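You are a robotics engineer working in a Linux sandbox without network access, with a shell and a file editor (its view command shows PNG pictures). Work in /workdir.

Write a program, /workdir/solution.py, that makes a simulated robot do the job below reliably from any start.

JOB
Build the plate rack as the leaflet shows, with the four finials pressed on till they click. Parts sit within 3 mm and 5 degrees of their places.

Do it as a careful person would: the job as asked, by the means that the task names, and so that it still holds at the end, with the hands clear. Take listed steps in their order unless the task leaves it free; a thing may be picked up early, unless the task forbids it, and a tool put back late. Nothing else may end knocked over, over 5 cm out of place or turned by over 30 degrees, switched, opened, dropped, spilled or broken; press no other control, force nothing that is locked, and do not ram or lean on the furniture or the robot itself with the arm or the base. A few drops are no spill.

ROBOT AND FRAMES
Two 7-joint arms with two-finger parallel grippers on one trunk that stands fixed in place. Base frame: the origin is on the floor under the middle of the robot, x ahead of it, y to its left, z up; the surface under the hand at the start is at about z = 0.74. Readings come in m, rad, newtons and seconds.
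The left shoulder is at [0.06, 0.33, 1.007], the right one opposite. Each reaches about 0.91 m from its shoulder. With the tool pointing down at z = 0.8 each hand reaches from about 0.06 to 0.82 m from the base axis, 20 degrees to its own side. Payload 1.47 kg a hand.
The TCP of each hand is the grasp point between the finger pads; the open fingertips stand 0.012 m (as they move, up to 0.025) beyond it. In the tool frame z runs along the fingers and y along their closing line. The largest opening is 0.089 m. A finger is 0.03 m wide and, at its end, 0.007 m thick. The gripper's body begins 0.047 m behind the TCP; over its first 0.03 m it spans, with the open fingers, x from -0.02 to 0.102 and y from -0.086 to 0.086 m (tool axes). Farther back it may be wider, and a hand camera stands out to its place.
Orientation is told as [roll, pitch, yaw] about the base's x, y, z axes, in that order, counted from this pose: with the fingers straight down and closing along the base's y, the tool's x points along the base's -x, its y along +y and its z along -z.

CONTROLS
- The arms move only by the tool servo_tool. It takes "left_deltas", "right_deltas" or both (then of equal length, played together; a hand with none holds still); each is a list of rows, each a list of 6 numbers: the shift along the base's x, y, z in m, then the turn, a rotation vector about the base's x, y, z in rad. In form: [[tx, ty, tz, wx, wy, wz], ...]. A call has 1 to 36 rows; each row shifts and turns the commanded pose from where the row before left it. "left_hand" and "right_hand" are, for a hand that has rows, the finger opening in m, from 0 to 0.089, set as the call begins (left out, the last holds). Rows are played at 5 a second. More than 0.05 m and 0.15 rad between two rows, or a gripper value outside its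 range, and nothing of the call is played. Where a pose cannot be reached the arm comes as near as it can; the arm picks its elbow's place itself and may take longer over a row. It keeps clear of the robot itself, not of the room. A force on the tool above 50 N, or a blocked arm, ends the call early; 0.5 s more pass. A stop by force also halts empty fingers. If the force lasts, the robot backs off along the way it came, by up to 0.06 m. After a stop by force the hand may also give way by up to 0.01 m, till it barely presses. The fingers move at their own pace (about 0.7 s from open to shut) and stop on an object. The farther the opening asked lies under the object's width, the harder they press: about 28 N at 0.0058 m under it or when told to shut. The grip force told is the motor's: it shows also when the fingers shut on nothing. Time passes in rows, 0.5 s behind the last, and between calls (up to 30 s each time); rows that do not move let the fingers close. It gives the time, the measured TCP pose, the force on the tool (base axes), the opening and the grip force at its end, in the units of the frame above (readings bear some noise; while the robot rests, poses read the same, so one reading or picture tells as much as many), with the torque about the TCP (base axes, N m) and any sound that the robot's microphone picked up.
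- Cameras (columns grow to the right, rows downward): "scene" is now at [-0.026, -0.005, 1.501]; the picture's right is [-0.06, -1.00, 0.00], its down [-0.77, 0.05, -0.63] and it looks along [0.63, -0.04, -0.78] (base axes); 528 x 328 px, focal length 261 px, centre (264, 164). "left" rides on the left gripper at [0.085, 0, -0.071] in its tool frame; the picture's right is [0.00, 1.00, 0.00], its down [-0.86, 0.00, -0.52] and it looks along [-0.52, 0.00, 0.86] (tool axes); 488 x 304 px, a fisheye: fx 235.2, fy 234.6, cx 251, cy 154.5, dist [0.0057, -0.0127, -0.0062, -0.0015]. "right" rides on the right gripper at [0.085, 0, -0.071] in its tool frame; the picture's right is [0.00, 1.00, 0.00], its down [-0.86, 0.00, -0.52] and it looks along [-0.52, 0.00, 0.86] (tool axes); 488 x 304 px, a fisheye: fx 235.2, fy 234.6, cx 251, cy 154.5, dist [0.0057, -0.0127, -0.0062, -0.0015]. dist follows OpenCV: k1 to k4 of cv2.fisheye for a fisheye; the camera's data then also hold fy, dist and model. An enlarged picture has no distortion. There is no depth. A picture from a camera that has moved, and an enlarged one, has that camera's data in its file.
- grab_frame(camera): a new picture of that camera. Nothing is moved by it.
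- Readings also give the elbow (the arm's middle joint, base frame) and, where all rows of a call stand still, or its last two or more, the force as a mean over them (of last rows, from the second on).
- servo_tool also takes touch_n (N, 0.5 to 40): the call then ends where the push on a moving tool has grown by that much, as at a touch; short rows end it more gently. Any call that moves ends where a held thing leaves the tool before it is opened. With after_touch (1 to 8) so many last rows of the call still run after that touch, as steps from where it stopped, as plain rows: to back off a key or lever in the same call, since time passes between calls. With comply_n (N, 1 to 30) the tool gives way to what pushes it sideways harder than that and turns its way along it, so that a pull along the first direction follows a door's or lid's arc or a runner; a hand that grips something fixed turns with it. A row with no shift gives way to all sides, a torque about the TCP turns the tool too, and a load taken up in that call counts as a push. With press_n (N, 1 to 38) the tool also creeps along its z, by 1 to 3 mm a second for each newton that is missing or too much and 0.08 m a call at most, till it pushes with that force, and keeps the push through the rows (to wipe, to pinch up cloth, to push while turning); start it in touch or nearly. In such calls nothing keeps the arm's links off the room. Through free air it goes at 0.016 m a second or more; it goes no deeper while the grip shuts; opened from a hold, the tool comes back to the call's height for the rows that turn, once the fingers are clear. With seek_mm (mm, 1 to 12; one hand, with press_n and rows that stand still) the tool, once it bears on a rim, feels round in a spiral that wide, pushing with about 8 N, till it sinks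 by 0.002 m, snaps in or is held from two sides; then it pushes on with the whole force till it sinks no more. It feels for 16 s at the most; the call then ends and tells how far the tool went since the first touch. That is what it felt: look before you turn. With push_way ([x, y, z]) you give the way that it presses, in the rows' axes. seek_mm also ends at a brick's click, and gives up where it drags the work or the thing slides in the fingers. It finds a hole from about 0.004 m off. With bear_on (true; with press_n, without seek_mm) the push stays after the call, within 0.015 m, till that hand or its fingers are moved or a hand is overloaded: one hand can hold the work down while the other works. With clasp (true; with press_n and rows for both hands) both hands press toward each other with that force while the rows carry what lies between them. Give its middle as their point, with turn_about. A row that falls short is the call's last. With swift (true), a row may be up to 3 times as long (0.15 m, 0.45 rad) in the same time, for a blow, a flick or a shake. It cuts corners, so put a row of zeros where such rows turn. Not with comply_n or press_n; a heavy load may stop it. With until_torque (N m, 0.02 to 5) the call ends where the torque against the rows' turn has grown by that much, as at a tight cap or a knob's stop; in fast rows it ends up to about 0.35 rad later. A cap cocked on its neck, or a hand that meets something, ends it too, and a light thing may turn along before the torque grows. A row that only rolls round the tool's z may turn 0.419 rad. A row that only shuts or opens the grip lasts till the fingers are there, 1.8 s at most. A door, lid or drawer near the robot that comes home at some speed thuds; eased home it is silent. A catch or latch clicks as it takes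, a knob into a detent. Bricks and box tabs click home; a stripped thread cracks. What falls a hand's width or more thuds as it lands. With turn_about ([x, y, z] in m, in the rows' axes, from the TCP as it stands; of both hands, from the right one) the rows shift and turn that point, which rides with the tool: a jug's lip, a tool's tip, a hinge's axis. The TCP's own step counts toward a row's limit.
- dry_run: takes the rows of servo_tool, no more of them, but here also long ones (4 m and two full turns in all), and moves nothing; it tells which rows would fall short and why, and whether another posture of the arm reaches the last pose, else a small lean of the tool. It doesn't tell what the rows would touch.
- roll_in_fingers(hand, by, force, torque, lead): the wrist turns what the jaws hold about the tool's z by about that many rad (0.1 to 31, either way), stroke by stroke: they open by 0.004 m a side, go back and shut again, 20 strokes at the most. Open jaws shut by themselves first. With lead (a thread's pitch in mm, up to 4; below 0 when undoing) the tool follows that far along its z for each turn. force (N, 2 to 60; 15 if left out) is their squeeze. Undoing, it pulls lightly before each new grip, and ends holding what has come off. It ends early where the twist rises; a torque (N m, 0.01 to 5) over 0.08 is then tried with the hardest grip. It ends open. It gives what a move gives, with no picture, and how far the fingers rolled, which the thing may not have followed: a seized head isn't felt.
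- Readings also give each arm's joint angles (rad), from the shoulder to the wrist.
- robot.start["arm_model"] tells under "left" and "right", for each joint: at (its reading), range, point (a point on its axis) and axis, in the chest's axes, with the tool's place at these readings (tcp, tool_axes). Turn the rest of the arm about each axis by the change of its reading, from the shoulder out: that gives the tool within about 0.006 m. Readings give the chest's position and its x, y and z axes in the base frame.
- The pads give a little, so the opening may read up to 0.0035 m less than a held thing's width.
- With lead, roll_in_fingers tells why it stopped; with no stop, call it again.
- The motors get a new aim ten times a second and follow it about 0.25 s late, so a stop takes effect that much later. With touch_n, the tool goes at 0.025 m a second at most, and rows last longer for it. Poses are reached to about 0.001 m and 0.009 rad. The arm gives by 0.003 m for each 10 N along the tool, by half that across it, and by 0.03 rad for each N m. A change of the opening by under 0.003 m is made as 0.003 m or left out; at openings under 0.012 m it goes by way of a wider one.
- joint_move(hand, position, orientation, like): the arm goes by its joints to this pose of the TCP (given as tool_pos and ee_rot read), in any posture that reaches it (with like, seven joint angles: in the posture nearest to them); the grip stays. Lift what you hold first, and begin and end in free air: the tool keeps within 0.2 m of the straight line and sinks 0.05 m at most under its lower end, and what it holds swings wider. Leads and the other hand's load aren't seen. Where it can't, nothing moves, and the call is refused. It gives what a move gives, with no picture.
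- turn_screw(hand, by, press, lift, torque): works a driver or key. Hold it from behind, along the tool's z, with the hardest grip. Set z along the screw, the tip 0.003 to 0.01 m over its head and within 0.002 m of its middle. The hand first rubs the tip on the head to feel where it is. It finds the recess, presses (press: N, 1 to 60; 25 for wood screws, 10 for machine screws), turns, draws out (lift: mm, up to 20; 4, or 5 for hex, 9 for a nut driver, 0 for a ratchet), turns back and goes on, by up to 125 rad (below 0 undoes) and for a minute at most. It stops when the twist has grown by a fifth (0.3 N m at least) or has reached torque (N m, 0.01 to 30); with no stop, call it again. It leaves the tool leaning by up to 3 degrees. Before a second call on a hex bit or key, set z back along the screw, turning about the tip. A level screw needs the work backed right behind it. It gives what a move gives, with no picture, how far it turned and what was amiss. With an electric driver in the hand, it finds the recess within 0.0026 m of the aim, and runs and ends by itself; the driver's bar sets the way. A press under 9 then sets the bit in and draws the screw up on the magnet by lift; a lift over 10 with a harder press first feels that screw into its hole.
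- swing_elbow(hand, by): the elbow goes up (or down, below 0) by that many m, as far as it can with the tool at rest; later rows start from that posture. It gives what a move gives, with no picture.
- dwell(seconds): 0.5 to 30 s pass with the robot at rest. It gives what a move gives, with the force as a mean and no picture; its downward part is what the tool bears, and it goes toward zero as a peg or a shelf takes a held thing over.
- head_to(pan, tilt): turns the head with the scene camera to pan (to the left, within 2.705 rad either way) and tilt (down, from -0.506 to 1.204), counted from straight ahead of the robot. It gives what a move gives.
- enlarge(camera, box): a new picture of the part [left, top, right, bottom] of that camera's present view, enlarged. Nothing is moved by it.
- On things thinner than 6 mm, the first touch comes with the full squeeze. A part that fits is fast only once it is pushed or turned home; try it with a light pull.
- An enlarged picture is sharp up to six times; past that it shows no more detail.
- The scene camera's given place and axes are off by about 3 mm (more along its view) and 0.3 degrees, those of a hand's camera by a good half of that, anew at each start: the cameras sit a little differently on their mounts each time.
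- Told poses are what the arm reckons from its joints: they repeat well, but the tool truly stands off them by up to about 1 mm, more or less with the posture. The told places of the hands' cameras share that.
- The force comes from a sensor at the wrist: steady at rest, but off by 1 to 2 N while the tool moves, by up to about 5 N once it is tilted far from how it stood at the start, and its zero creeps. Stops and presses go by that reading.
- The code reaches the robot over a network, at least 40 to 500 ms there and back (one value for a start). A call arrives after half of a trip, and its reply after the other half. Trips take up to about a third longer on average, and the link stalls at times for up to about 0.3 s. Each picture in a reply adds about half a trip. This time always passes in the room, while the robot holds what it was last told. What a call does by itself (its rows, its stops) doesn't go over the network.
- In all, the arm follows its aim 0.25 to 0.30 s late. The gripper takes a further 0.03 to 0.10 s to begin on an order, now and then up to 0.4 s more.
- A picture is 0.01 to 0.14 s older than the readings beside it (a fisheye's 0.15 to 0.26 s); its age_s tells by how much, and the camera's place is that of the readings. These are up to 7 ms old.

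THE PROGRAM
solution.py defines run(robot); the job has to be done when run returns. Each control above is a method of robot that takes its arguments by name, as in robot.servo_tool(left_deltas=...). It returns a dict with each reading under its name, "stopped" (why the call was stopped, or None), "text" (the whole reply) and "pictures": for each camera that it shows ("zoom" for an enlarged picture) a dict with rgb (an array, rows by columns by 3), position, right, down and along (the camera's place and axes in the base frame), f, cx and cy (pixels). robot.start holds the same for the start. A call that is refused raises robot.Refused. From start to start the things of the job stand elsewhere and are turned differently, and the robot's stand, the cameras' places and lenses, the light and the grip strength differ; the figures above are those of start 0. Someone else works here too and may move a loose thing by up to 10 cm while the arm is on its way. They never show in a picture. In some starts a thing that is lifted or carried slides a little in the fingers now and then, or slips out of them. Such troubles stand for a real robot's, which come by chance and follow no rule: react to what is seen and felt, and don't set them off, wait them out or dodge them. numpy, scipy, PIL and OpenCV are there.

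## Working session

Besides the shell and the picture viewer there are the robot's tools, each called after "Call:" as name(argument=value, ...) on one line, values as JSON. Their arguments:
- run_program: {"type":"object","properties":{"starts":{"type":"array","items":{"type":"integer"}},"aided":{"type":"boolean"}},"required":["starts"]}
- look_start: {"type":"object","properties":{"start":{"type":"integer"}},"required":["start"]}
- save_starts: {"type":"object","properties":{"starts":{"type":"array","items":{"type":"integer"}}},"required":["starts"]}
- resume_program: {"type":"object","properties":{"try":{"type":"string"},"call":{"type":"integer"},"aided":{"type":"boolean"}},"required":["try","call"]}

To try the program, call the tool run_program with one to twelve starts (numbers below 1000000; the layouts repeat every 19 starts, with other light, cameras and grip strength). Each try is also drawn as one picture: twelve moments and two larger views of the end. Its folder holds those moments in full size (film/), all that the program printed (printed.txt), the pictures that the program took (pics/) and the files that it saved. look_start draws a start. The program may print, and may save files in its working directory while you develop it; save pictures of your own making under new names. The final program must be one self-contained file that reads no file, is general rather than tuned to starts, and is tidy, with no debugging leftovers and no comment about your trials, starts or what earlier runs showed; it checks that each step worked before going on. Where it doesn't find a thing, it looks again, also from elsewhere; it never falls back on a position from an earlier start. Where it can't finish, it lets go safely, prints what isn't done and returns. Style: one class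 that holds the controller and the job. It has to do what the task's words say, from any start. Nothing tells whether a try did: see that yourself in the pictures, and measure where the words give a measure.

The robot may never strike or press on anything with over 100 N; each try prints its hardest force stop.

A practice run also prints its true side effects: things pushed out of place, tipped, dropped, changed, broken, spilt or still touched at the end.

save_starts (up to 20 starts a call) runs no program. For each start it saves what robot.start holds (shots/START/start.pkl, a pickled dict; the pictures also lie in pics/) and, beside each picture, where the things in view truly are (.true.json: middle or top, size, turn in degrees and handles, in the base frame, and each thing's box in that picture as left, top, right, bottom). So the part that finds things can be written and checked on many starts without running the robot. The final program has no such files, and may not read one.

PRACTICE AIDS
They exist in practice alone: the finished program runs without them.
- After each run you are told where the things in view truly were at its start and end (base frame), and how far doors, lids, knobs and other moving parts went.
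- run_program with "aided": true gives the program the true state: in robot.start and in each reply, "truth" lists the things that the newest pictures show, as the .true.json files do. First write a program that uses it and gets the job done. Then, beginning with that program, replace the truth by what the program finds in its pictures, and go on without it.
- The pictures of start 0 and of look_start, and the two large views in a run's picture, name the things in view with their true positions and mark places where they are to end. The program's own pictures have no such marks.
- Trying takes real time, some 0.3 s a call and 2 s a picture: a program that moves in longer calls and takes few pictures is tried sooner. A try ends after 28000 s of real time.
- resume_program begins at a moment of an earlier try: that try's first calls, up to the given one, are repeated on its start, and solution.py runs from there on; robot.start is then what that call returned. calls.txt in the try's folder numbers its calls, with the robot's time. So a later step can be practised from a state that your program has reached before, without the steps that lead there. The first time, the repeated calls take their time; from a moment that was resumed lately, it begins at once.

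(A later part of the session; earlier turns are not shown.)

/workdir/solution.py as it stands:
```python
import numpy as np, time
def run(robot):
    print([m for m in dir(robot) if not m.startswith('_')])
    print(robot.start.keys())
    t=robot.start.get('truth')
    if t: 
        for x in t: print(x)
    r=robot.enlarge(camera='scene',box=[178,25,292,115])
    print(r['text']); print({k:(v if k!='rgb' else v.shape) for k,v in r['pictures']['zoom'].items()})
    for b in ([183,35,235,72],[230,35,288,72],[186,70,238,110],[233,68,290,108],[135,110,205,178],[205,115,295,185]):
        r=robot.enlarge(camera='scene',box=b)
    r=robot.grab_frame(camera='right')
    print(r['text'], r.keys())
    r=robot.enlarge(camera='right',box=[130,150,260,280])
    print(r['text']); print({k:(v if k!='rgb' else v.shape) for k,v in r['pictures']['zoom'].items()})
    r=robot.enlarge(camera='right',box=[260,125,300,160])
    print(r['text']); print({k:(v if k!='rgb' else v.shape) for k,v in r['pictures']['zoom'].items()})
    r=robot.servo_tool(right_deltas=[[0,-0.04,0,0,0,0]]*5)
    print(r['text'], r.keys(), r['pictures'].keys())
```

Call:
run_program(starts=[0], aided=true)

```text
start 0: the program ran to its end; ended at 7 s after 11 calls; force stops 0; side effects: none; picture: runs/002_start0/film.png
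truly, at the start (base frame, m): plate rack base middle [0.694, 0.003, 0.751], turned -89.0 degrees; corner post middle [0.703, 0.369, 0.818], turned -90.0 degrees; corner post middle [0.703, 0.323, 0.818], turned -90.0 degrees; corner post middle [0.703, 0.277, 0.818], turned -90.0 degrees; corner post middle [0.703, 0.231, 0.818], turned -90.0 degrees; dowel middle [0.655, 0.369, 0.804], turned -90.0 degrees; dowel middle [0.655, 0.323, 0.804], turned -90.0 degrees; dowel middle [0.655, 0.277, 0.804], turned -90.0 degrees; dowel middle [0.655, 0.231, 0.804], turned -90.0 degrees; dowel middle [0.607, 0.369, 0.804], turned -90.0 degrees; dowel middle [0.607, 0.323, 0.804], turned -90.0 degrees; dowel middle [0.607, 0.277, 0.804], turned -90.0 degrees; dowel middle [0.607, 0.231, 0.804], turned -90.0 degrees; drilled top rail middle [0.715, -0.223, 0.76], turned 0.0 degrees; walnut cap strip middle [0.717, -0.327, 0.756], turned 1.0 degrees; drilled top rail middle [0.715, -0.281, 0.76], turned 0.0 degrees
truly, at the end (base frame, m): plate rack base middle [0.694, 0.003, 0.751], turned -89.0 degrees; corner post middle [0.703, 0.369, 0.818], turned -90.0 degrees; corner post middle [0.703, 0.323, 0.818], turned -90.0 degrees; corner post middle [0.703, 0.277, 0.818], turned -90.0 degrees; corner post middle [0.703, 0.231, 0.818], turned -90.0 degrees; dowel middle [0.655, 0.369, 0.804], turned -90.0 degrees; dowel middle [0.655, 0.323, 0.804], turned -90.0 degrees; dowel middle [0.655, 0.277, 0.804], turned -90.0 degrees; dowel middle [0.655, 0.231, 0.804], turned -90.0 degrees; dowel middle [0.607, 0.369, 0.804], turned -90.0 degrees; dowel middle [0.607, 0.323, 0.804], turned -90.0 degrees; dowel middle [0.607, 0.277, 0.804], turned -90.0 degrees; dowel middle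 [0.607, 0.231, 0.804], turned -90.0 degrees; drilled top rail middle [0.715, -0.223, 0.76], turned 0.0 degrees; walnut cap strip middle [0.717, -0.327, 0.756], turned 1.0 degrees; drilled top rail middle [0.715, -0.281, 0.76], turned 0.0 degrees
0.008], 'yaw': 1.0, 'tilt': 0, 'foot_top_z': [0.752, 0.76]}
{'name': 'drilled top rail', 'centre': [0.715, -0.281, 0.76], 'size': [0.29, 0.028, 0.016], 'yaw': 0.0, 'tilt': 0, 'foot_top_z': [0.752, 0.768]}
3.64 times; it has an f, cx and cy of its own
{'position': array([-0.0259, -0.005 ,  1.501 ]), 'right': array([-0.0653, -0.9979,  0.    ]), 'down': array([-0.7735,  0.0506, -0.6317]), 'along': array([ 0.6304, -0.0413, -0.7752]), 'f': 950.0, 'cx': 369.7, 'cy': 506.6, 'age_s': 0.032, 'rgb': (328, 528, 3)}
taken dict_keys(['stopped', 'text', 'taken', 'truth', 'pictures'])
3.03 times; it has an f, cx and cy of its own
{'position': array([ 0.3371, -0.1876,  1.0985]), 'right': array([ 6.e-04,  1.e+00, -5.e-04]), 'down': array([ 8.561e-01, -2.000e-04,  5.169e-01]), 'along': array([ 5.169e-01, -8.000e-04, -8.561e-01]), 'f': 713.4, 'cx': 456.2, 'cy': 14.7, 'age_s': 0.202, 'rgb': (488, 488, 3)}
7.74 times; it has an f, cx and cy of its own
{'position': array([ 0.3371, -0.1876,  1.0985]), 'right': array([ 6.e-04,  1.e+00, -6.e-04]), 'down': array([ 8.561e-01, -2.000e-04,  5.169e-01]), 'along': array([ 5.169e-01, -8.000e-04, -8.561e-01]), 'f': 1820.5, 'cx': 15.2, 'cy': 338.9, 'age_s': 0.219, 'rgb': (488, 488, 3)}
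time: 7.1
left_tool_pos: [0.3358, 0.6202, 0.9901]
left_ee_rot: [0.0, 0.0, 0.0]
left_ft_force: [0.0, -0.1, 0.4]
left_wrist_torque: [0.01, 0.01, 0.0]
left_opening: 0.0888
left_finger_force: 0.1
left_joint angles: [-0.75, -0.246, -0.056, 2.231, -0.014, 1.155, 2.344]
left_elbow: [0.0429, 0.318, 1.3039]
right_tool_pos: [0.4239, -0.387, 1.0288]
right_ee_rot: [0.0, 0.0, 0.0]
right_ft_force: [-0.3, -0.2, -0.3]
right_wrist_torque: [0.03, -0.04, -0.01]
right_opening: 0.0888
right_finger_force: 0.1
right_joint angles: [1.133, -0.789, -0.939, 2.19, -0.611, 1.503, -2.728]
right_elbow: [0.0202, -0.5159, 1.2362]
right joints allow a turn about the tool's z of: [6.283, -0.873]
chest position: [0.0, 0.0001, 1.0071]
chest axes: [[1.0, -0.0001, 0.0], [0.0001, 1.0, 0.0], [0.0, 0.0, 1.0]]
head pan, tilt: [-0.065, 0.887] dict_keys(['stopped', 'text', 'time', 'left_tool_pos', 'left_ee_rot', 'left_ft_force', 'left_wrist_torque', 'left_opening', 'left_finger_force', 'left_joint angles', 'left_elbow', 'right_tool_pos', 'right_ee_rot', 'right_ft_force', 'right_wrist_torque', 'right_opening', 'right_finger_force', 'right_joint angles', 'right_elbow', "right joints allow a turn about the tool's z of", 'chest position', 'chest axes', 'head pan, tilt', 'truth', 'pictures']) dict_keys([])
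```

```bash
cd /workdir; ls runs/002_start0 runs/002_start0/*; head -5 runs/002_start0/printed.txt; cat runs/002_start0/calls.txt
cat > mont.py <<'E'
import sys
from PIL import Image, ImageDraw
def mont(files,out,cols=3,scale=1.0):
    ims=[Image.open(f).convert('RGB') for f in files]
    ims=[i.resize((int(i.width*scale),int(i.height*scale)),Image.LANCZOS) for i in ims]
    w=max(i.width for i in ims);h=max(i.height for i in ims)
    rows=(len(ims)+cols-1)//cols
    W=Image.new('RGB',(w*cols,h*rows))
    for k,i in enumerate(ims):
        W.paste(i,((k%cols)*w,(k//cols)*h))
        ImageDraw.Draw(W).text(((k%cols)*w+2,(k//cols)*h+2),files[k].split('/')[-1][:-4],fill=(255,255,0))
    W.save(out)
if __name__=='__main__':
    mont(sys.argv[4:],sys.argv[1],int(sys.argv[2]),float(sys.argv[3]))
E
python3 mont.py m.png 2 1.5 $(ls runs/002_start0/pics/*zoom*.png | sed -n 2,5p);python3 mont.py m2.png 2 1.2 $(ls runs/002_start0/pics/*zoom*.png | sed -n 6,9p)
```

```text
runs/002_start0/calls.txt
runs/002_start0/film.png
runs/002_start0/printed.txt
runs/002_start0/solution.py

runs/002_start0:
calls.txt
film
film.png
pics
printed.txt
solution.py

runs/002_start0/film:
00_0s.png
01_0s.png
02_0s.png
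03_7s.png
04_7s.png
05_7s.png
06_7s.png
07_7s.png
08_7s.png
09_7s.png
10_7s.png
11_7s.png

runs/002_start0/pics:
000_left.json
000_left.png
000_right.json
000_right.png
000_scene.json
000_scene.png
001_zoom.json
001_zoom.png
002_zoom.json
002_zoom.png
003_zoom.json
003_zoom.png
004_zoom.json
004_zoom.png
005_zoom.json
005_zoom.png
006_zoom.json
006_zoom.png
007_zoom.json
007_zoom.png
008_right.json
008_right.png
009_zoom.json
009_zoom.png
010_zoom.json
010_zoom.png
['Refused', 'start']
dict_keys(['stopped', 'text', 'time', 'left_tool_pos', 'left_ee_rot', 'left_ft_force', 'left_wrist_torque', 'left_opening', 'left_finger_force', 'left_joint angles', 'left_elbow', 'right_tool_pos', 'right_ee_rot', 'right_ft_force', 'right_wrist_torque', 'right_opening', 'right_finger_force', 'right_joint angles', 'right_elbow', 'chest position', 'chest axes', 'head pan, tilt', 'truth', 'pictures', 'arm_model'])
{'name': 'plate rack base', 'centre': [0.694, 0.003, 0.751], 'size': [0.29, 0.144, 0.022], 'yaw': -89.0, 'tilt': 0, 'foot_top_z': [0.74, 0.762]}
{'name': 'corner post', 'centre': [0.703, 0.369, 0.818], 'size': [0.024, 0.024, 0.132], 'yaw': -90.0, 'tilt': 0, 'foot_top_z': [0.752, 0.884]}
{'name': 'corner post', 'centre': [0.703, 0.323, 0.818], 'size': [0.024, 0.024, 0.132], 'yaw': -90.0, 'tilt': 0, 'foot_top_z': [0.752, 0.884]}
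1 0.2 s enlarge
2 0.7 s enlarge
3 1.2 s enlarge
4 1.6 s enlarge
5 2.0 s enlarge
6 2.5 s enlarge
7 3.0 s enlarge
8 3.5 s grab_frame
9 3.9 s enlarge
10 4.3 s enlarge
11 7.1 s servo_tool
```

View /workdir/m.png

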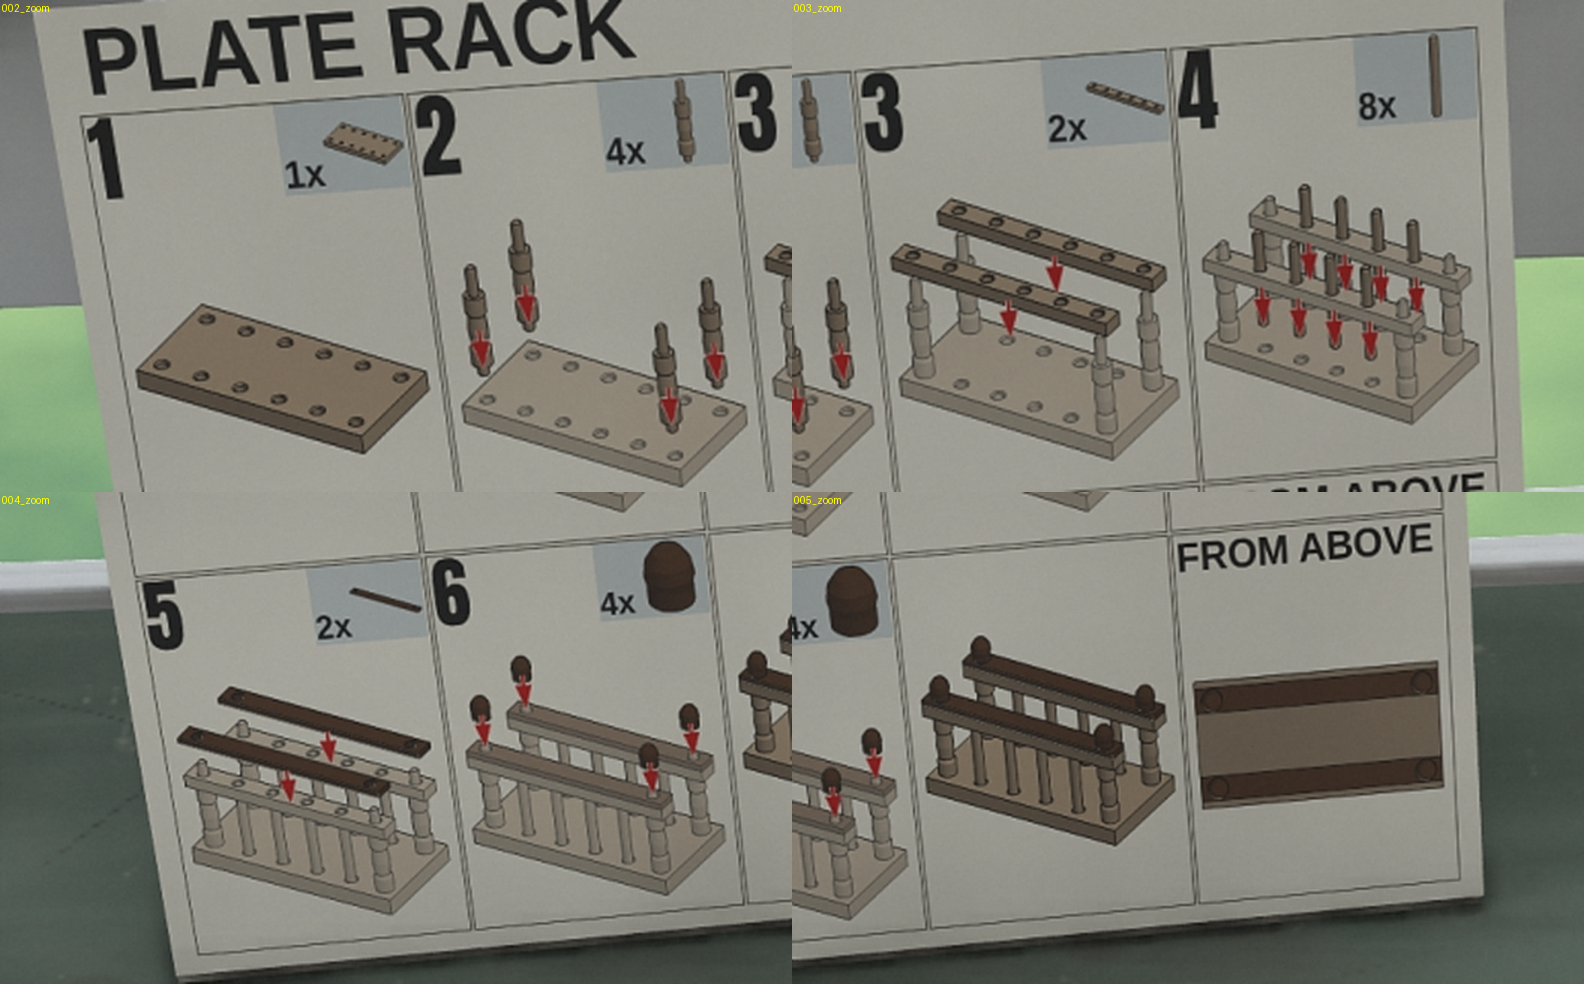

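View /workdir/m2.png

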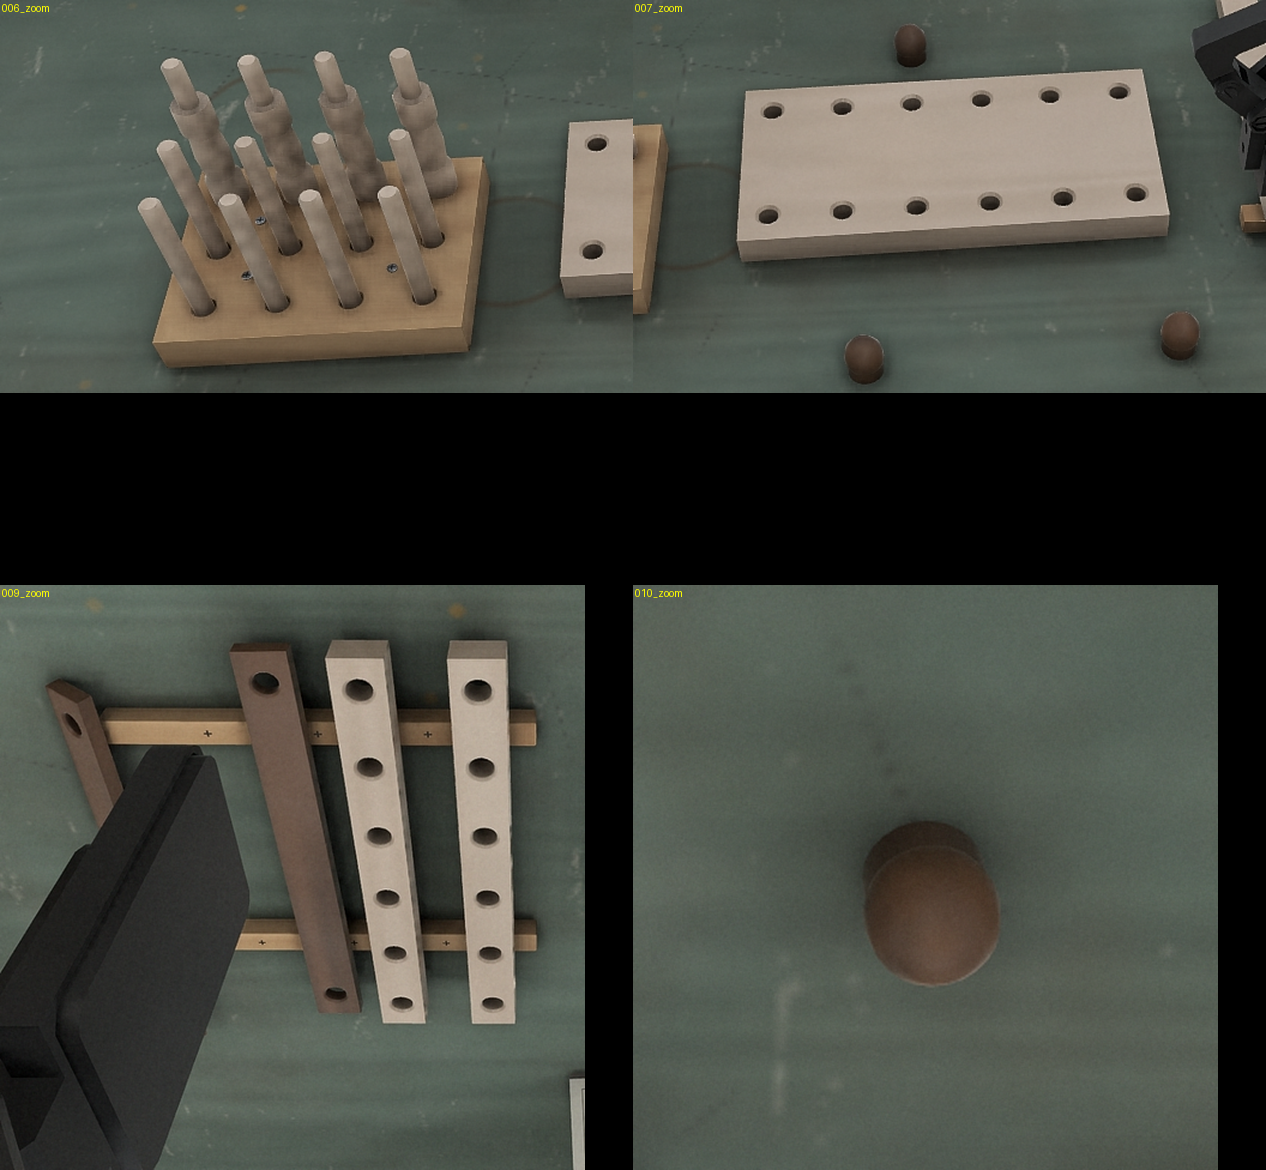

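View /workdir/runs/002_start0/film.png

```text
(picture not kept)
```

```bash
cd /workdir; cat > kin.py <<'E'
import numpy as np, pickle
from scipy.spatial.transform import Rotation as Rot
class Arm:
    def __init__(s,m,chest):
        s.at=np.array(m['at']);s.rng=np.array(m['range']);s.pt=np.array(m['point'])+chest;s.ax=np.array(m['axis']);s.ax/=np.linalg.norm(s.ax,axis=1)[:,None]
        s.tcp=np.array(m['tcp'])+chest; s.R=np.array(m['tool_axes']).T
    def fk(s,q):
        R=np.eye(3);t=np.zeros(3);P=[];A=[]
        for i in range(7):
            p=R@s.pt[i]+t;a=R@s.ax[i];P.append(p);A.append(a)
            Ri=Rot.from_rotvec(a*(q[i]-s.at[i])).as_matrix()
            R=Ri@R;t=Ri@(t-p)+p
        return R@s.tcp+t,R@s.R,np.array(P),np.array(A)
if __name__=='__main__':
    np.set_printoptions(precision=4,suppress=True)
    for k in (0,1):
      st=pickle.load(open(f'shots/{k}/start.pkl','rb'))
      for h in('left','right'):
        a=Arm(st['arm_model'][h],np.array([0,0,1.007]))
        p,R,P,A=a.fk(np.zeros(7));print(h,p,'\n',R,'\n',np.c_[P,A])
E
python3 kin.py | head -26
python3 - <<'E'
import json,collections
for s in range(19):
    for c in ['scene','left','right']:
        T=json.load(open(f'/workdir/shots/{s}/pics/000_{c}.true.json'))['things']
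        print(s,c,dict(collections.Counter(t['name'] for t in T))) if len(T)!=16 else None
E
```

```text
left [-0.0408  0.3301  1.8892] 
 [[-1.     -0.0001  0.0001]
 [ 0.0001 -1.     -0.0001]
 [ 0.0001 -0.0001  1.    ]] 
 [[ 0.06    0.33    1.007   0.      0.     -1.    ]
 [ 0.06    0.33    1.007  -0.      1.      0.    ]
 [ 0.06    0.3299  1.3    -0.0001 -0.     -1.    ]
 [ 0.1126  0.33    1.2999  0.0001  1.      0.    ]
 [ 0.0351  0.33    1.6424 -0.0001  0.     -1.    ]
 [ 0.0351  0.33    1.6424  0.0001  1.      0.0001]
 [-0.0409  0.3301  1.7394 -0.0001  0.0001 -1.    ]]
right [-0.0412 -0.33    1.8893] 
 [[-1.      0.0001 -0.0002]
 [-0.0001 -1.      0.0001]
 [-0.0002  0.0001  1.    ]] 
 [[ 0.06   -0.33    1.007   0.      0.      1.    ]
 [ 0.06   -0.33    1.007  -0.0001  1.      0.    ]
 [ 0.06   -0.33    1.2999 -0.     -0.      1.    ]
 [ 0.1125 -0.33    1.3    -0.      1.     -0.0001]
 [ 0.035  -0.33    1.6425 -0.0002  0.      1.    ]
 [ 0.035  -0.33    1.6425 -0.0002  1.     -0.0001]
 [-0.0411 -0.33    1.7395 -0.0002  0.0001  1.    ]]
left [-0.0411  0.33    1.8893] 
 [[-1.      0.0002 -0.0001]
 [-0.0002 -1.      0.    ]
 [-0.0001  0.      1.    ]] 
```

```bash
cd /workdir; cat > lib0.py <<'E'
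import numpy as np, cv2, pickle
from scipy.spatial.transform import Rotation as Rot
np.set_printoptions(precision=4,suppress=True,linewidth=160)
R0=np.diag([-1.,1,-1])
def Rz(a): return Rot.from_rotvec([0,0,a]).as_matrix()
def Ry(a): return Rot.from_rotvec([0,a,0]).as_matrix()
def Rx(a): return Rot.from_rotvec([a,0,0]).as_matrix()
def tool(head,tilt=0):
    "camera on the side of heading; fingers lean toward heading by tilt"
    return Rz(head)@Ry(-tilt)@np.diag([1.,-1,-1])
class B:
    def __init__(s,robot): s.rb=robot; s.r=dict(robot.start)
    def pose(s,h): return np.array(s.r[h+'_tool_pos']),Rot.from_euler('xyz',s.r[h+'_ee_rot']).as_matrix()@R0
    def call(s,**k):
        r=s.rb.servo_tool(**k); s.r.update(r)
        if r['stopped']: print('STOP',r['stopped'])
        return r
    def go(s,h,p,R=None,step=0.03,astep=0.12,wait=0,grip=None,**k):
        p0,Rc=s.pose(h); R=Rc if R is None else R
        d=np.array(p)-p0; w=Rot.from_matrix(R@Rc.T).as_rotvec()
        n=max(1,int(np.ceil(max(np.linalg.norm(d)/step,np.linalg.norm(w)/astep))))
        n=min(n,36-wait)
        rows=[list(np.r_[d,w]/n)]*n+[[0]*6]*wait
        if grip is not None: k[h+'_hand']=grip
        r=s.call(**{h+'_deltas':rows},**k)
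        p1,R1=s.pose(h)
        print(f"go {h} t={r['time']} p={p1} err={(p1-p)*1000} rot={Rot.from_matrix(R1@R.T).as_rotvec()*1000} F={r[h+'_ft_force']} o={r[h+'_opening']} ff={r[h+'_finger_force']}")
        return r
    def jm(s,h,p,R,like=None):
        k={} if like is None else dict(like=list(like))
        r=s.rb.joint_move(hand=h,position=list(map(float,p)),orientation=list(Rot.from_matrix(R@R0.T).as_euler('xyz')),**k); s.r.update(r)
        print('jm',r['stopped'],r['time'],s.pose(h)[0],r[h+'_joint angles'])
    def px(s,h,P):
        p,R=s.pose(h); c=p+R@[0.085,0,-0.071]
        A=np.array([[0,1,0],[-.856,0,-.517],[-.517,0,.856]])@R.T
        v=A@(np.array(P)-c); r=np.hypot(*v[:2]); th=np.arctan2(r,v[2])
        return np.array([251,154.5])+235*th*v[:2]/r
    def zoom(s,h,P,half=40):
        u=s.px(h,P); b=[int(max(0,u[0]-half)),int(max(0,u[1]-half)),int(min(488,u[0]+half)),int(min(304,u[1]+half))]
        r=s.rb.enlarge(camera=h,box=b); z=r['pictures']['zoom']; print('zoom',b,z['rgb'].shape,z['f'],z['cx'],z['cy']); return z
E
cat > e1.py <<'E'
def run(robot):
    b=B(robot)
    L='left'
    b.go(L,[0.45,0.3,1.02],tool(np.pi/2)); print(b.r['text'])
    b.go(L,[0.45,0.3,1.02],tool(0))
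    b.go(L,[0.45,0.3,1.02],tool(0))
    b.go(L,b.pose(L)[0],None,wait=3)
    b.go(L,[0.45,0.3,1.02],tool(0))
    b.go(L,[0.4505,0.3,1.02],tool(0))
    b.go(L,[0.451,0.3,1.02],tool(0))
    b.go(L,[0.453,0.3,1.02],tool(0),wait=3)
    b.go(L,[0.45,0.3,1.02],tool(0),wait=3)
    b.go(L,[0.35,0.35,0.80],tool(0),wait=3)
    print(b.r['text'])
    for g in (0.089,0.06,0.04,0.028,0.013,0.0):
        b.go(L,[0.35,0.35,0.775],tool(0),grip=g,wait=4)
        r=b.go(L,[0.35,0.35,0.74],tool(0),step=0.0015,touch_n=3)
        r=robot.dwell(seconds=0.5); b.r.update(r); print('   ',r['left_tool_pos'],r['left_ft_force'])
        b.go(L,[0.35,0.35,0.775],tool(0))
    b.go(L,[0.40,0.35,0.95],tool(0),grip=0.032)
    b.go(L,[0.603,0.331,0.93],tool(0))
    robot.grab_frame(camera=L)
    b.zoom(L,[0.603,0.331,0.87],60)
    b.go(L,[0.603,0.331,0.886],tool(0),step=0.01,wait=2)
    robot.grab_frame(camera=L)
    b.go(L,[0.603,0.331,0.886],tool(0),grip=0,wait=4)
    b.go(L,[0.603,0.331,0.93],tool(0),step=0.005,wait=2)
    b.go(L,[0.603,0.331,1.02],tool(0),step=0.02,wait=2)
    robot.grab_frame(camera=L)
    b.go(L,[0.45,0.2,1.02],tool(0),step=0.02,wait=2)
    b.go(L,[0.45,0.2,0.93],tool(0),step=0.02,wait=2)
    b.zoom(L,[0.45,0.2,0.87],60)
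    b.zoom(L,[0.45,0.2,0.81],40)
    R='right'
    b.go(R,[0.40,-0.2,1.0],tool(np.pi*1.5))
    b.go(R,[0.40,-0.2,1.0],tool(0))
    b.go(R,[0.42,-0.1,0.9],tool(np.pi/2,1.2))
    b.go(R,[0.45,0.05,0.9],tool(np.pi/2,1.4))
    robot.grab_frame(camera=R)
    b.zoom(R,[0.45,0.2,0.86],90)
    for z in (0.82,0.86,0.9): b.zoom(R,[0.45,0.2,z],40)
    print(b.r['truth'])
E
cat lib0.py e1.py > solution.py
```

```text
(no output)
```

Call:
run_program(starts=[7], aided=true)

```text
start 7: the program ran to its end; ended at 61 s after 57 calls; force stops 0; side effects: none; picture: runs/003_start7/film.png
truly, at the start (base frame, m): plate rack base middle [0.6, 0.065, 0.751], turned 94.0 degrees; corner post middle [0.603, 0.469, 0.818], turned -90.0 degrees; corner post middle [0.603, 0.423, 0.818], turned -90.0 degrees; corner post middle [0.603, 0.377, 0.818], turned -90.0 degrees; corner post middle [0.603, 0.331, 0.818], turned -90.0 degrees; dowel middle [0.555, 0.469, 0.804], turned -90.0 degrees; dowel middle [0.555, 0.423, 0.804], turned -90.0 degrees; dowel middle [0.555, 0.377, 0.804], turned -90.0 degrees; dowel middle [0.555, 0.331, 0.804], turned -90.0 degrees; dowel middle [0.507, 0.469, 0.804], turned -90.0 degrees; dowel middle [0.507, 0.423, 0.804], turned -90.0 degrees; dowel middle [0.507, 0.377, 0.804], turned -90.0 degrees; dowel middle [0.507, 0.331, 0.804], turned -90.0 degrees; drilled top rail middle [0.615, -0.123, 0.76], turned 0.0 degrees; walnut cap strip middle [0.612, -0.242, 0.756], turned 2.0 degrees; drilled top rail middle [0.615, -0.181, 0.76], turned 0.0 degrees
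truly, at the end (base frame, m): plate rack base middle [0.6, 0.065, 0.751], turned 94.0 degrees; corner post middle [0.603, 0.469, 0.818], turned -90.0 degrees; corner post middle [0.603, 0.423, 0.818], turned -90.0 degrees; corner post middle [0.603, 0.377, 0.818], turned -90.0 degrees; corner post middle [0.603, 0.331, 0.818], turned -90.0 degrees; dowel middle [0.555, 0.469, 0.804], turned -90.0 degrees; dowel middle [0.555, 0.423, 0.804], turned -90.0 degrees; dowel middle [0.555, 0.377, 0.804], turned -90.0 degrees; dowel middle [0.555, 0.331, 0.804], turned -90.0 degrees; dowel middle [0.507, 0.469, 0.804], turned -90.0 degrees; dowel middle [0.507, 0.423, 0.804], turned -90.0 degrees; dowel middle [0.507, 0.377, 0.804], turned -90.0 degrees; dowel middle [0.507, 0.331, 0.804], turned -90.0 degrees; drilled top rail middle [0.615, -0.123, 0.76], turned 0.0 degrees; walnut cap strip middle [0.612, -0.242, 0.756], turned 2.0 degrees; drilled top rail middle [0.615, -0.181, 0.76], turned 0.0 degrees
f=0.1
zoom [160, 34, 340, 214] (488, 488, 3) 548.0 246.9 333.0
zoom [210, 113, 290, 193] (488, 488, 3) 1403.8 249.8 253.3
zoom [210, 84, 290, 164] (488, 488, 3) 1376.9 250.0 431.1
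zoom [210, 49, 290, 129] (488, 488, 3) 1288.7 250.0 628.2
[{'name': 'plate rack base', 'centre': [0.6, 0.065, 0.751], 'size': [0.29, 0.144, 0.022], 'yaw': 94.0, 'tilt': 0, 'foot_top_z': [0.74, 0.762]}, {'name': 'corner post', 'centre': [0.603, 0.469, 0.818], 'size': [0.024, 0.024, 0.132], 'yaw': -90.0, 'tilt': 0, 'foot_top_z': [0.752, 0.884]}, {'name': 'corner post', 'centre': [0.603, 0.423, 0.818], 'size': [0.024, 0.024, 0.132], 'yaw': -90.0, 'tilt': 0, 'foot_top_z': [0.752, 0.884]}, {'name': 'corner post', 'centre': [0.603, 0.377, 0.818], 'size': [0.024, 0.024, 0.132], 'yaw': -90.0, 'tilt': 0, 'foot_top_z': [0.752, 0.884]}, {'name': 'corner post', 'centre': [0.603, 0.331, 0.818], 'size': [0.024, 0.024, 0.132], 'yaw': -90.0, 'tilt': 0, 'foot_top_z': [0.752, 0.884]}, {'name': 'dowel', 'centre': [0.555, 0.469, 0.804], 'size': [0.013, 0.013, 0.115], 'yaw': -90.0, 'tilt': 0, 'foot_top_z': [0.746, 0.861]}, {'name': 'dowel', 'centre': [0.555, 0.423, 0.804], 'size': [0.013, 0.013, 0.115], 'yaw': -90.0, 'tilt': 0, 'foot_top_z': [0.746, 0.861]}, {'name': 'dowel', 'centre': [0.555, 0.377, 0.804], 'size': [0.013, 0.013, 0.115], 'yaw': -90.0, 'tilt': 0, 'foot_top_z': [0.746, 0.861]}, {'name': 'dowel', 'centre': [0.555, 0.331, 0.804], 'size': [0.013, 0.013, 0.115], 'yaw': -90.0, 'tilt': 0, 'foot_top_z': [0.746, 0.861]}, {'name': 'dowel', 'centre': [0.507, 0.469, 0.804], 'size': [0.013, 0.013, 0.115], 'yaw': -90.0, 'tilt': 0, 'foot_top_z': [0.746, 0.861]}, {'name': 'dowel', 'centre': [0.507, 0.423, 0.804], 'size': [0.013, 0.013, 0.115], 'yaw': -90.0, 'tilt': 0, 'foot_top_z': [0.746, 0.861]}, {'name': 'dowel', 'centre': [0.507, 0.377, 0.804], 'size': [0.013, 0.013, 0.115], 'yaw': -90.0, 'tilt': 0, 'foot_top_z': [0.746, 0.861]}, {'name': 'dowel', 'centre': [0.507, 0.331, 0.804], 'size':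 [0.013, 0.013, 0.115], 'yaw': -90.0, 'tilt': 0, 'foot_top_z': [0.746, 0.861]}, {'name': 'drilled top rail', 'centre': [0.615, -0.123, 0.76], 'size': [0.29, 0.028, 0.016], 'yaw': 0.0, 'tilt': 0, 'foot_top_z': [0.752, 0.768]}, {'name': 'walnut cap strip', 'centre': [0.612, -0.242, 0.756], 'size': [0.29, 0.028, 0.008], 'yaw': 2.0, 'tilt': 0, 'foot_top_z': [0.752, 0.76]}, {'name': 'drilled top rail', 'centre': [0.615, -0.181, 0.76], 'size': [0.29, 0.028, 0.016], 'yaw': 0.0, 'tilt': 0, 'foot_top_z': [0.752, 0.768]}]
```

```bash
cd /workdir; d=$(ls -d runs/* | tail -1); grep -v "^\[{" $d/printed.txt | cut -c1-220; ls $d/pics/*.png
```

```text
go left t=3.8 p=[0.4364 0.2926 1.0352] err=[-13.6  -7.4  15.2] rot=[  1.9846   0.3038 303.7962] F=[0.1, -0.1, -0.1] o=0.0889 ff=0.0
time: 3.8
left_tool_pos: [0.4364, 0.2926, 1.0352]
left_ee_rot: [0.0, 0.002, -1.267]
left_ft_force: [0.1, -0.1, -0.1]
left_wrist_torque: [0.01, 0.02, 0.0]
left_opening: 0.0889
left_finger_force: 0.0
left_joint angles: [2.555, -1.876, -0.442, 1.998, -1.37, 2.716, -3.063]
left_elbow: [0.3171, 0.474, 0.9641]
left hand out of reach, approached as far as the arm can: row 12 (row 12: the arm would meet the robot's body; short by 0.006 m and 0.087 rad)
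right_tool_pos: [0.3872, -0.0586, 1.0529]
right_ee_rot: [0.0, 0.0, 0.0]
right_ft_force: [0.1, -0.2, 0.2]
right_wrist_torque: [0.03, 0.02, 0.0]
right_opening: 0.0889
right_finger_force: 0.1
right_joint angles: [0.616, -0.185, 0.07, 1.991, 0.014, 1.333, -2.461]
right_elbow: [0.0558, -0.3282, 1.305]
left joints allow a turn about the tool's z of: [0.0, -6.283]
chest position: [-0.0, -0.0, 1.007]
chest axes: [[1.0, 0.0, 0.0], [0.0, 1.0, 0.0], [0.0, 0.0, 1.0]]
head pan, tilt: [0.117, 0.937]
go left t=5.5 p=[0.4369 0.2913 1.035 ] err=[-13.1  -8.7  15. ] rot=[   1.8746   -1.3769 1874.5919] F=[0.2, -0.3, 0.0] o=0.0889 ff=0.0
go left t=6.4 p=[0.4365 0.2915 1.0342] err=[-13.5  -8.5  14.2] rot=[   0.4977   -3.2515 1874.5892] F=[0.1, -0.2, -0.1] o=0.0889 ff=0.0
go left t=7.9 p=[0.4365 0.2915 1.0342] err=[0. 0. 0.] rot=[0. 0. 0.] F=[0.0, -0.3, -0.1] o=0.0889 ff=0.0
go left t=8.7 p=[0.4365 0.2915 1.0342] err=[-13.5  -8.5  14.2] rot=[   0.4977   -3.2515 1874.5892] F=[0.1, 0.0, -0.1] o=0.0889 ff=0.0
go left t=9.6 p=[0.4365 0.2915 1.0342] err=[-14.   -8.5  14.2] rot=[   0.4977   -3.2515 1874.5892] F=[0.1, -0.1, -0.2] o=0.0889 ff=0.1
go left t=10.5 p=[0.4365 0.2915 1.0342] err=[-14.5  -8.5  14.2] rot=[   0.4977   -3.2515 1874.5892] F=[0.2, -0.1, -0.1] o=0.0889 ff=0.1
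go left t=11.3 p=[0.4365 0.2915 1.0342] err=[-16.5  -8.5  14.2] rot=[   0.4977   -3.2515 1874.5892] F=[-0.1, -0.1, -0.2] o=0.0889 ff=0.1
go left t=12.2 p=[0.4365 0.2915 1.0342] err=[-13.5  -8.5  14.2] rot=[   0.4977   -3.2515 1874.5892] F=[0.0, -0.2, 0.0] o=0.0889 ff=0.1
go left t=13.1 p=[0.4365 0.2915 1.0342] err=[ 86.5 -58.5 234.2] rot=[   0.4977   -3.2515 1874.5892] F=[0.1, -0.1, -0.1] o=0.0889 ff=0.1
time: 13.1
left_tool_pos: [0.4365, 0.2915, 1.0342]
left_ee_rot: [0.002, 0.002, -1.267]
left_ft_force: [0.1, -0.1, -0.1]
left_wrist_torque: [0.02, 0.01, 0.01]
left_opening: 0.0889
left_finger_force: 0.1
left_joint angles: [2.555, -1.878, -0.443, 2.0, -1.372, 2.714, -3.063]
left_elbow: [0.317, 0.4739, 0.9631]
left hand out of reach, approached as far as the arm can: row 1 (row 1: the arm would meet the robot's body; short by 0.016 m and 0.122 rad)
right_tool_pos: [0.3872, -0.0586, 1.0529]
right_ee_rot: [0.0, 0.0, 0.0]
right_ft_force: [0.2, -0.2, 0.0]
right_wrist_torque: [0.03, 0.02, 0.0]
right_opening: 0.0889
right_finger_force: 0.1
right_joint angles: [0.616, -0.185, 0.07, 1.991, 0.014, 1.333, -2.461]
right_elbow: [0.0558, -0.3282, 1.305]
left joints allow a turn about the tool's z of: [0.0, -6.283]
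chest position: [-0.0, -0.0, 1.007]
chest axes: [[1.0, 0.0, 0.0], [0.0, 1.0, 0.0], [0.0, 0.0, 1.0]]
head pan, tilt: [0.117, 0.937]
go left t=14.0 p=[0.4365 0.2915 1.0342] err=[ 86.5 -58.5 259.2] rot=[   0.4977   -3.2515 1874.5892] F=[0.1, -0.3, -0.1] o=0.0889 ff=0.0
go left t=14.8 p=[0.4365 0.2915 1.0342] err=[ 86.5 -58.5 294.2] rot=[   0.4977   -3.2515 1874.5892] F=[0.1, -0.1, 0.0] o=0.0889 ff=0.0
    [0.4365, 0.2915, 1.0342] [0.2, -0.3, 0.0]
go left t=16.8 p=[0.4365 0.2915 1.0342] err=[ 86.5 -58.5 259.2] rot=[   0.4977   -3.2515 1874.5892] F=[0.1, -0.1, 0.0] o=0.0889 ff=0.0
go left t=17.7 p=[0.4365 0.2915 1.0342] err=[ 86.5 -58.5 259.2] rot=[   0.4977   -3.2515 1874.5892] F=[0.2, -0.3, 0.0] o=0.0598 ff=0.0
go left t=18.6 p=[0.4365 0.2915 1.0342] err=[ 86.5 -58.5 294.2] rot=[   0.4977   -3.2515 1874.5892] F=[0.0, -0.2, 0.0] o=0.0598 ff=0.0
    [0.4365, 0.2915, 1.0342] [0.2, 0.0, -0.1]
go left t=20.7 p=[0.4365 0.2915 1.0342] err=[ 86.5 -58.5 259.2] rot=[   0.4977   -3.2515 1874.5892] F=[0.3, -0.2, 0.0] o=0.0598 ff=0.0
go left t=22.2 p=[0.4365 0.2915 1.0342] err=[ 86.5 -58.5 259.2] rot=[   0.4977   -3.2515 1874.5892] F=[0.0, -0.3, -0.1] o=0.0399 ff=0.0
go left t=23.0 p=[0.4365 0.2915 1.0342] err=[ 86.5 -58.5 294.2] rot=[   0.4977   -3.2515 1874.5892] F=[0.2, -0.1, -0.1] o=0.0399 ff=0.2
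    [0.4365, 0.2915, 1.0342] [0.1, -0.3, 0.0]
go left t=25.0 p=[0.4365 0.2915 1.0342] err=[ 86.5 -58.5 259.2] rot=[   0.4977   -3.2515 1874.5892] F=[0.2, -0.1, -0.2] o=0.0399 ff=0.0
go left t=26.4 p=[0.4365 0.2915 1.0342] err=[ 86.5 -58.5 259.2] rot=[   0.4977   -3.2515 1874.5892] F=[0.2, -0.2, 0.0] o=0.028 ff=0.2
go left t=27.3 p=[0.4365 0.2915 1.0342] err=[ 86.5 -58.5 294.2] rot=[   0.4977   -3.2515 1874.5892] F=[-0.1, -0.1, 0.0] o=0.028 ff=0.0
    [0.4365, 0.2915, 1.0342] [0.1, 0.0, -0.1]
go left t=29.3 p=[0.4365 0.2915 1.0342] err=[ 86.5 -58.5 259.2] rot=[   0.4977   -3.2515 1874.5892] F=[0.0, -0.2, 0.0] o=0.028 ff=0.0
go left t=30.7 p=[0.4365 0.2915 1.0342] err=[ 86.5 -58.5 259.2] rot=[   0.4977   -3.2515 1874.5892] F=[0.1, -0.2, 0.0] o=0.0129 ff=0.0
go left t=31.6 p=[0.4365 0.2915 1.0342] err=[ 86.5 -58.5 294.2] rot=[   0.4977   -3.2515 1874.5892] F=[0.3, -0.1, -0.1] o=0.0129 ff=0.1
    [0.4365, 0.2915, 1.0342] [0.1, -0.2, 0.1]
go left t=33.6 p=[0.4365 0.2915 1.0342] err=[ 86.5 -58.5 259.2] rot=[   0.4977   -3.2515 1874.5892] F=[0.1, -0.2, -0.1] o=0.0129 ff=0.0
go left t=34.4 p=[0.4365 0.2915 1.0342] err=[ 86.5 -58.5 259.2] rot=[   0.4977   -3.2515 1874.5892] F=[0.2, -0.1, 0.0] o=0.0 ff=22.3
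go left t=35.3 p=[0.4365 0.2915 1.0342] err=[ 86.5 -58.5 294.2] rot=[   0.4977   -3.2515 1874.5892] F=[0.1, -0.1, -0.1] o=0.0 ff=22.2
    [0.4365, 0.2915, 1.0342] [-0.1, -0.3, 0.1]
go left t=37.3 p=[0.4365 0.2915 1.0342] err=[ 86.5 -58.5 259.2] rot=[   0.4977   -3.2515 1874.5892] F=[0.2, -0.2, 0.0] o=0.0 ff=22.8
go left t=38.7 p=[0.4365 0.2915 1.0342] err=[ 36.5 -58.5  84.2] rot=[   0.4977   -3.2515 1874.5892] F=[0.2, -0.2, 0.0] o=0.0318 ff=0.2
go left t=39.6 p=[0.4365 0.2915 1.0342] err=[-166.5  -39.5  104.2] rot=[   0.4977   -3.2515 1874.5892] F=[0.1, -0.3, 0.0] o=0.0318 ff=0.0
zoom [329, 63, 449, 183] (488, 488, 3) 549.0 -190.1 355.8
go left t=40.8 p=[0.4365 0.2915 1.0342] err=[-166.5  -39.5  148.2] rot=[   0.4977   -3.2515 1874.5892] F=[0.1, -0.3, 0.0] o=0.0318 ff=0.1
go left t=41.8 p=[0.4365 0.2915 1.0342] err=[-166.5  -39.5  148.2] rot=[   0.4977   -3.2515 1874.5892] F=[0.2, -0.2, 0.1] o=0.0 ff=23.0
go left t=42.7 p=[0.4365 0.2915 1.0342] err=[-166.5  -39.5  104.2] rot=[   0.4977   -3.2515 1874.5892] F=[0.0, -0.1, 0.0] o=0.0 ff=22.6
go left t=43.6 p=[0.4365 0.2915 1.0342] err=[-166.5  -39.5   14.2] rot=[   0.4977   -3.2515 1874.5892] F=[0.2, -0.2, 0.0] o=0.0 ff=22.9
go left t=44.6 p=[0.4365 0.2915 1.0342] err=[-13.5  91.5  14.2] rot=[   0.4977   -3.2515 1874.5892] F=[0.0, 0.0, -0.1] o=0.0 ff=22.7
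go left t=45.5 p=[0.4365 0.2915 1.0342] err=[-13.5  91.5 104.2] rot=[   0.4977   -3.2515 1874.5892] F=[0.3, -0.2, -0.1] o=0.0 ff=22.4
zoom [179, 118, 299, 238] (488, 488, 3) 892.4 294.9 144.6
zoom [200, 113, 280, 193] (488, 488, 3) 1394.7 311.5 253.3
go right t=50.1 p=[ 0.3998 -0.1994  1.0011] err=[-0.2  0.6  1.1] rot=[ -0.0208  -1.9999 -20.7963] F=[-0.1, -0.1, -0.1] o=0.0889 ff=0.0
go right t=51.8 p=[ 0.3996 -0.1981  1.0001] err=[-0.4  1.9  0.1] rot=[   -0.        -0.     -1591.5927] F=[0.1, -0.2, -0.2] o=0.0889 ff=0.1
go right t=57.9 p=[ 0.4205 -0.1008  0.9002] err=[ 0.5 -0.8  0.2] rot=[-0.9953  1.8167 -0.5444] F=[0.0, -0.1, 0.3] o=0.0889 ff=0.1
go right t=59.9 p=[0.4502 0.0503 0.9   ] err=[0.2 0.3 0. ] rot=[ 2.0479 -4.2014 -1.8442] F=[-0.1, -0.3, 0.1] o=0.0889 ff=0.1
zoom [160, 34, 340, 214] (488, 488, 3) 548.0 246.9 333.0
zoom [210, 113, 290, 193] (488, 488, 3) 1403.8 249.8 253.3
zoom [210, 84, 290, 164] (488, 488, 3) 1376.9 250.0 431.1
zoom [210, 49, 290, 129] (488, 488, 3) 1288.7 250.0 628.2
runs/003_start7/pics/000_left.png
runs/003_start7/pics/000_right.png
runs/003_start7/pics/000_scene.png
runs/003_start7/pics/044_left.png
runs/003_start7/pics/045_zoom.png
runs/003_start7/pics/047_left.png
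runs/003_start7/pics/051_left.png
runs/003_start7/pics/055_zoom.png
runs/003_start7/pics/056_zoom.png
runs/003_start7/pics/063_right.png
runs/003_start7/pics/064_zoom.png
runs/003_start7/pics/065_zoom.png
runs/003_start7/pics/066_zoom.png
runs/003_start7/pics/067_zoom.png
```

```bash
cd /workdir; cat >> lib0.py <<'E'
def rot(a,t):
    K=np.array([[0,-a[2],a[1]],[a[2],0,-a[0]],[-a[1],a[0],0]]); return np.eye(3)+np.sin(t)*K+(1-np.cos(t))*K@K
class Arm:
    def __init__(s,m,chest):
        s.at=np.array(m['at']);s.rng=np.array(m['range']);s.pt=np.array(m['point'])+chest;s.ax=np.array(m['axis']);s.ax/=np.linalg.norm(s.ax,axis=1)[:,None]
        s.tcp=np.array(m['tcp'])+chest; s.R=np.array(m['tool_axes']).T
    def fk(s,q):
        R=np.eye(3);t=np.zeros(3);P=[];A=[]
        for i in range(7):
            p=R@s.pt[i]+t;a=R@s.ax[i];P.append(p);A.append(a)
            Ri=rot(a,q[i]-s.at[i]);R=Ri@R;t=Ri@(t-p)+p
        return R@s.tcp+t,R@s.R,np.array(P),np.array(A)
    def ik(s,p,R):
        sg=s.ax[0][2]; d=p-s.pt[0]; h=np.arctan2(d[1],d[0])
        hd=np.arctan2(R[1,0],R[0,0])
        q=np.array([sg*h,0.1,0,1.7,0,1.3,sg*((h-hd+np.pi)%(2*np.pi)-np.pi)]); q0=q.copy()
        for it in range(60):
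            t,Rt,P,A=s.fk(q); e=np.r_[p-t,Rot.from_matrix(R@Rt.T).as_rotvec()]
            J=np.r_[np.cross(A,t-P).T,A.T]; Ji=J.T@np.linalg.inv(J@J.T+1e-4*np.eye(6))
            n=np.zeros(7); n[2]=-q[2]*0.3
            dq=Ji@e+(np.eye(7)-Ji@J)@n; q=np.clip(q+dq*min(1,0.4/abs(dq).max()),s.rng[:,0],s.rng[:,1])
        return q,np.linalg.norm(e)
def jm(b,h,p,R):
    a=Arm(b.rb.start['arm_model'][h],np.array(b.rb.start['chest position'])); q,e=a.ik(np.array(p),R); print('ik',q,e); b.jm(h,p,R,q)
E
python3 - <<'E'
s=open('/workdir/e1.py').read()
s=s.replace("b.go(L,[0.45,0.3,1.02],tool(np.pi/2)); print(b.r['text'])","jm(b,L,[0.45,0.3,1.02],tool(0))")
s=s.replace("""    b.go(R,[0.40,-0.2,1.0],tool(np.pi*1.5))
    b.go(R,[0.40,-0.2,1.0],tool(0))
""","""    jm(b,R,[0.40,-0.25,1.0],tool(1.0))
""").replace("    print(b.r['text'])\n","").replace("print(b.r['truth'])","print([t for t in b.r['truth'] if t['centre'][1]<0.3 and 'post' in t['name']])")
open('/workdir/e1.py','w').write(s)
E
cat lib0.py e1.py > solution.py
```

```text
(no output)
```

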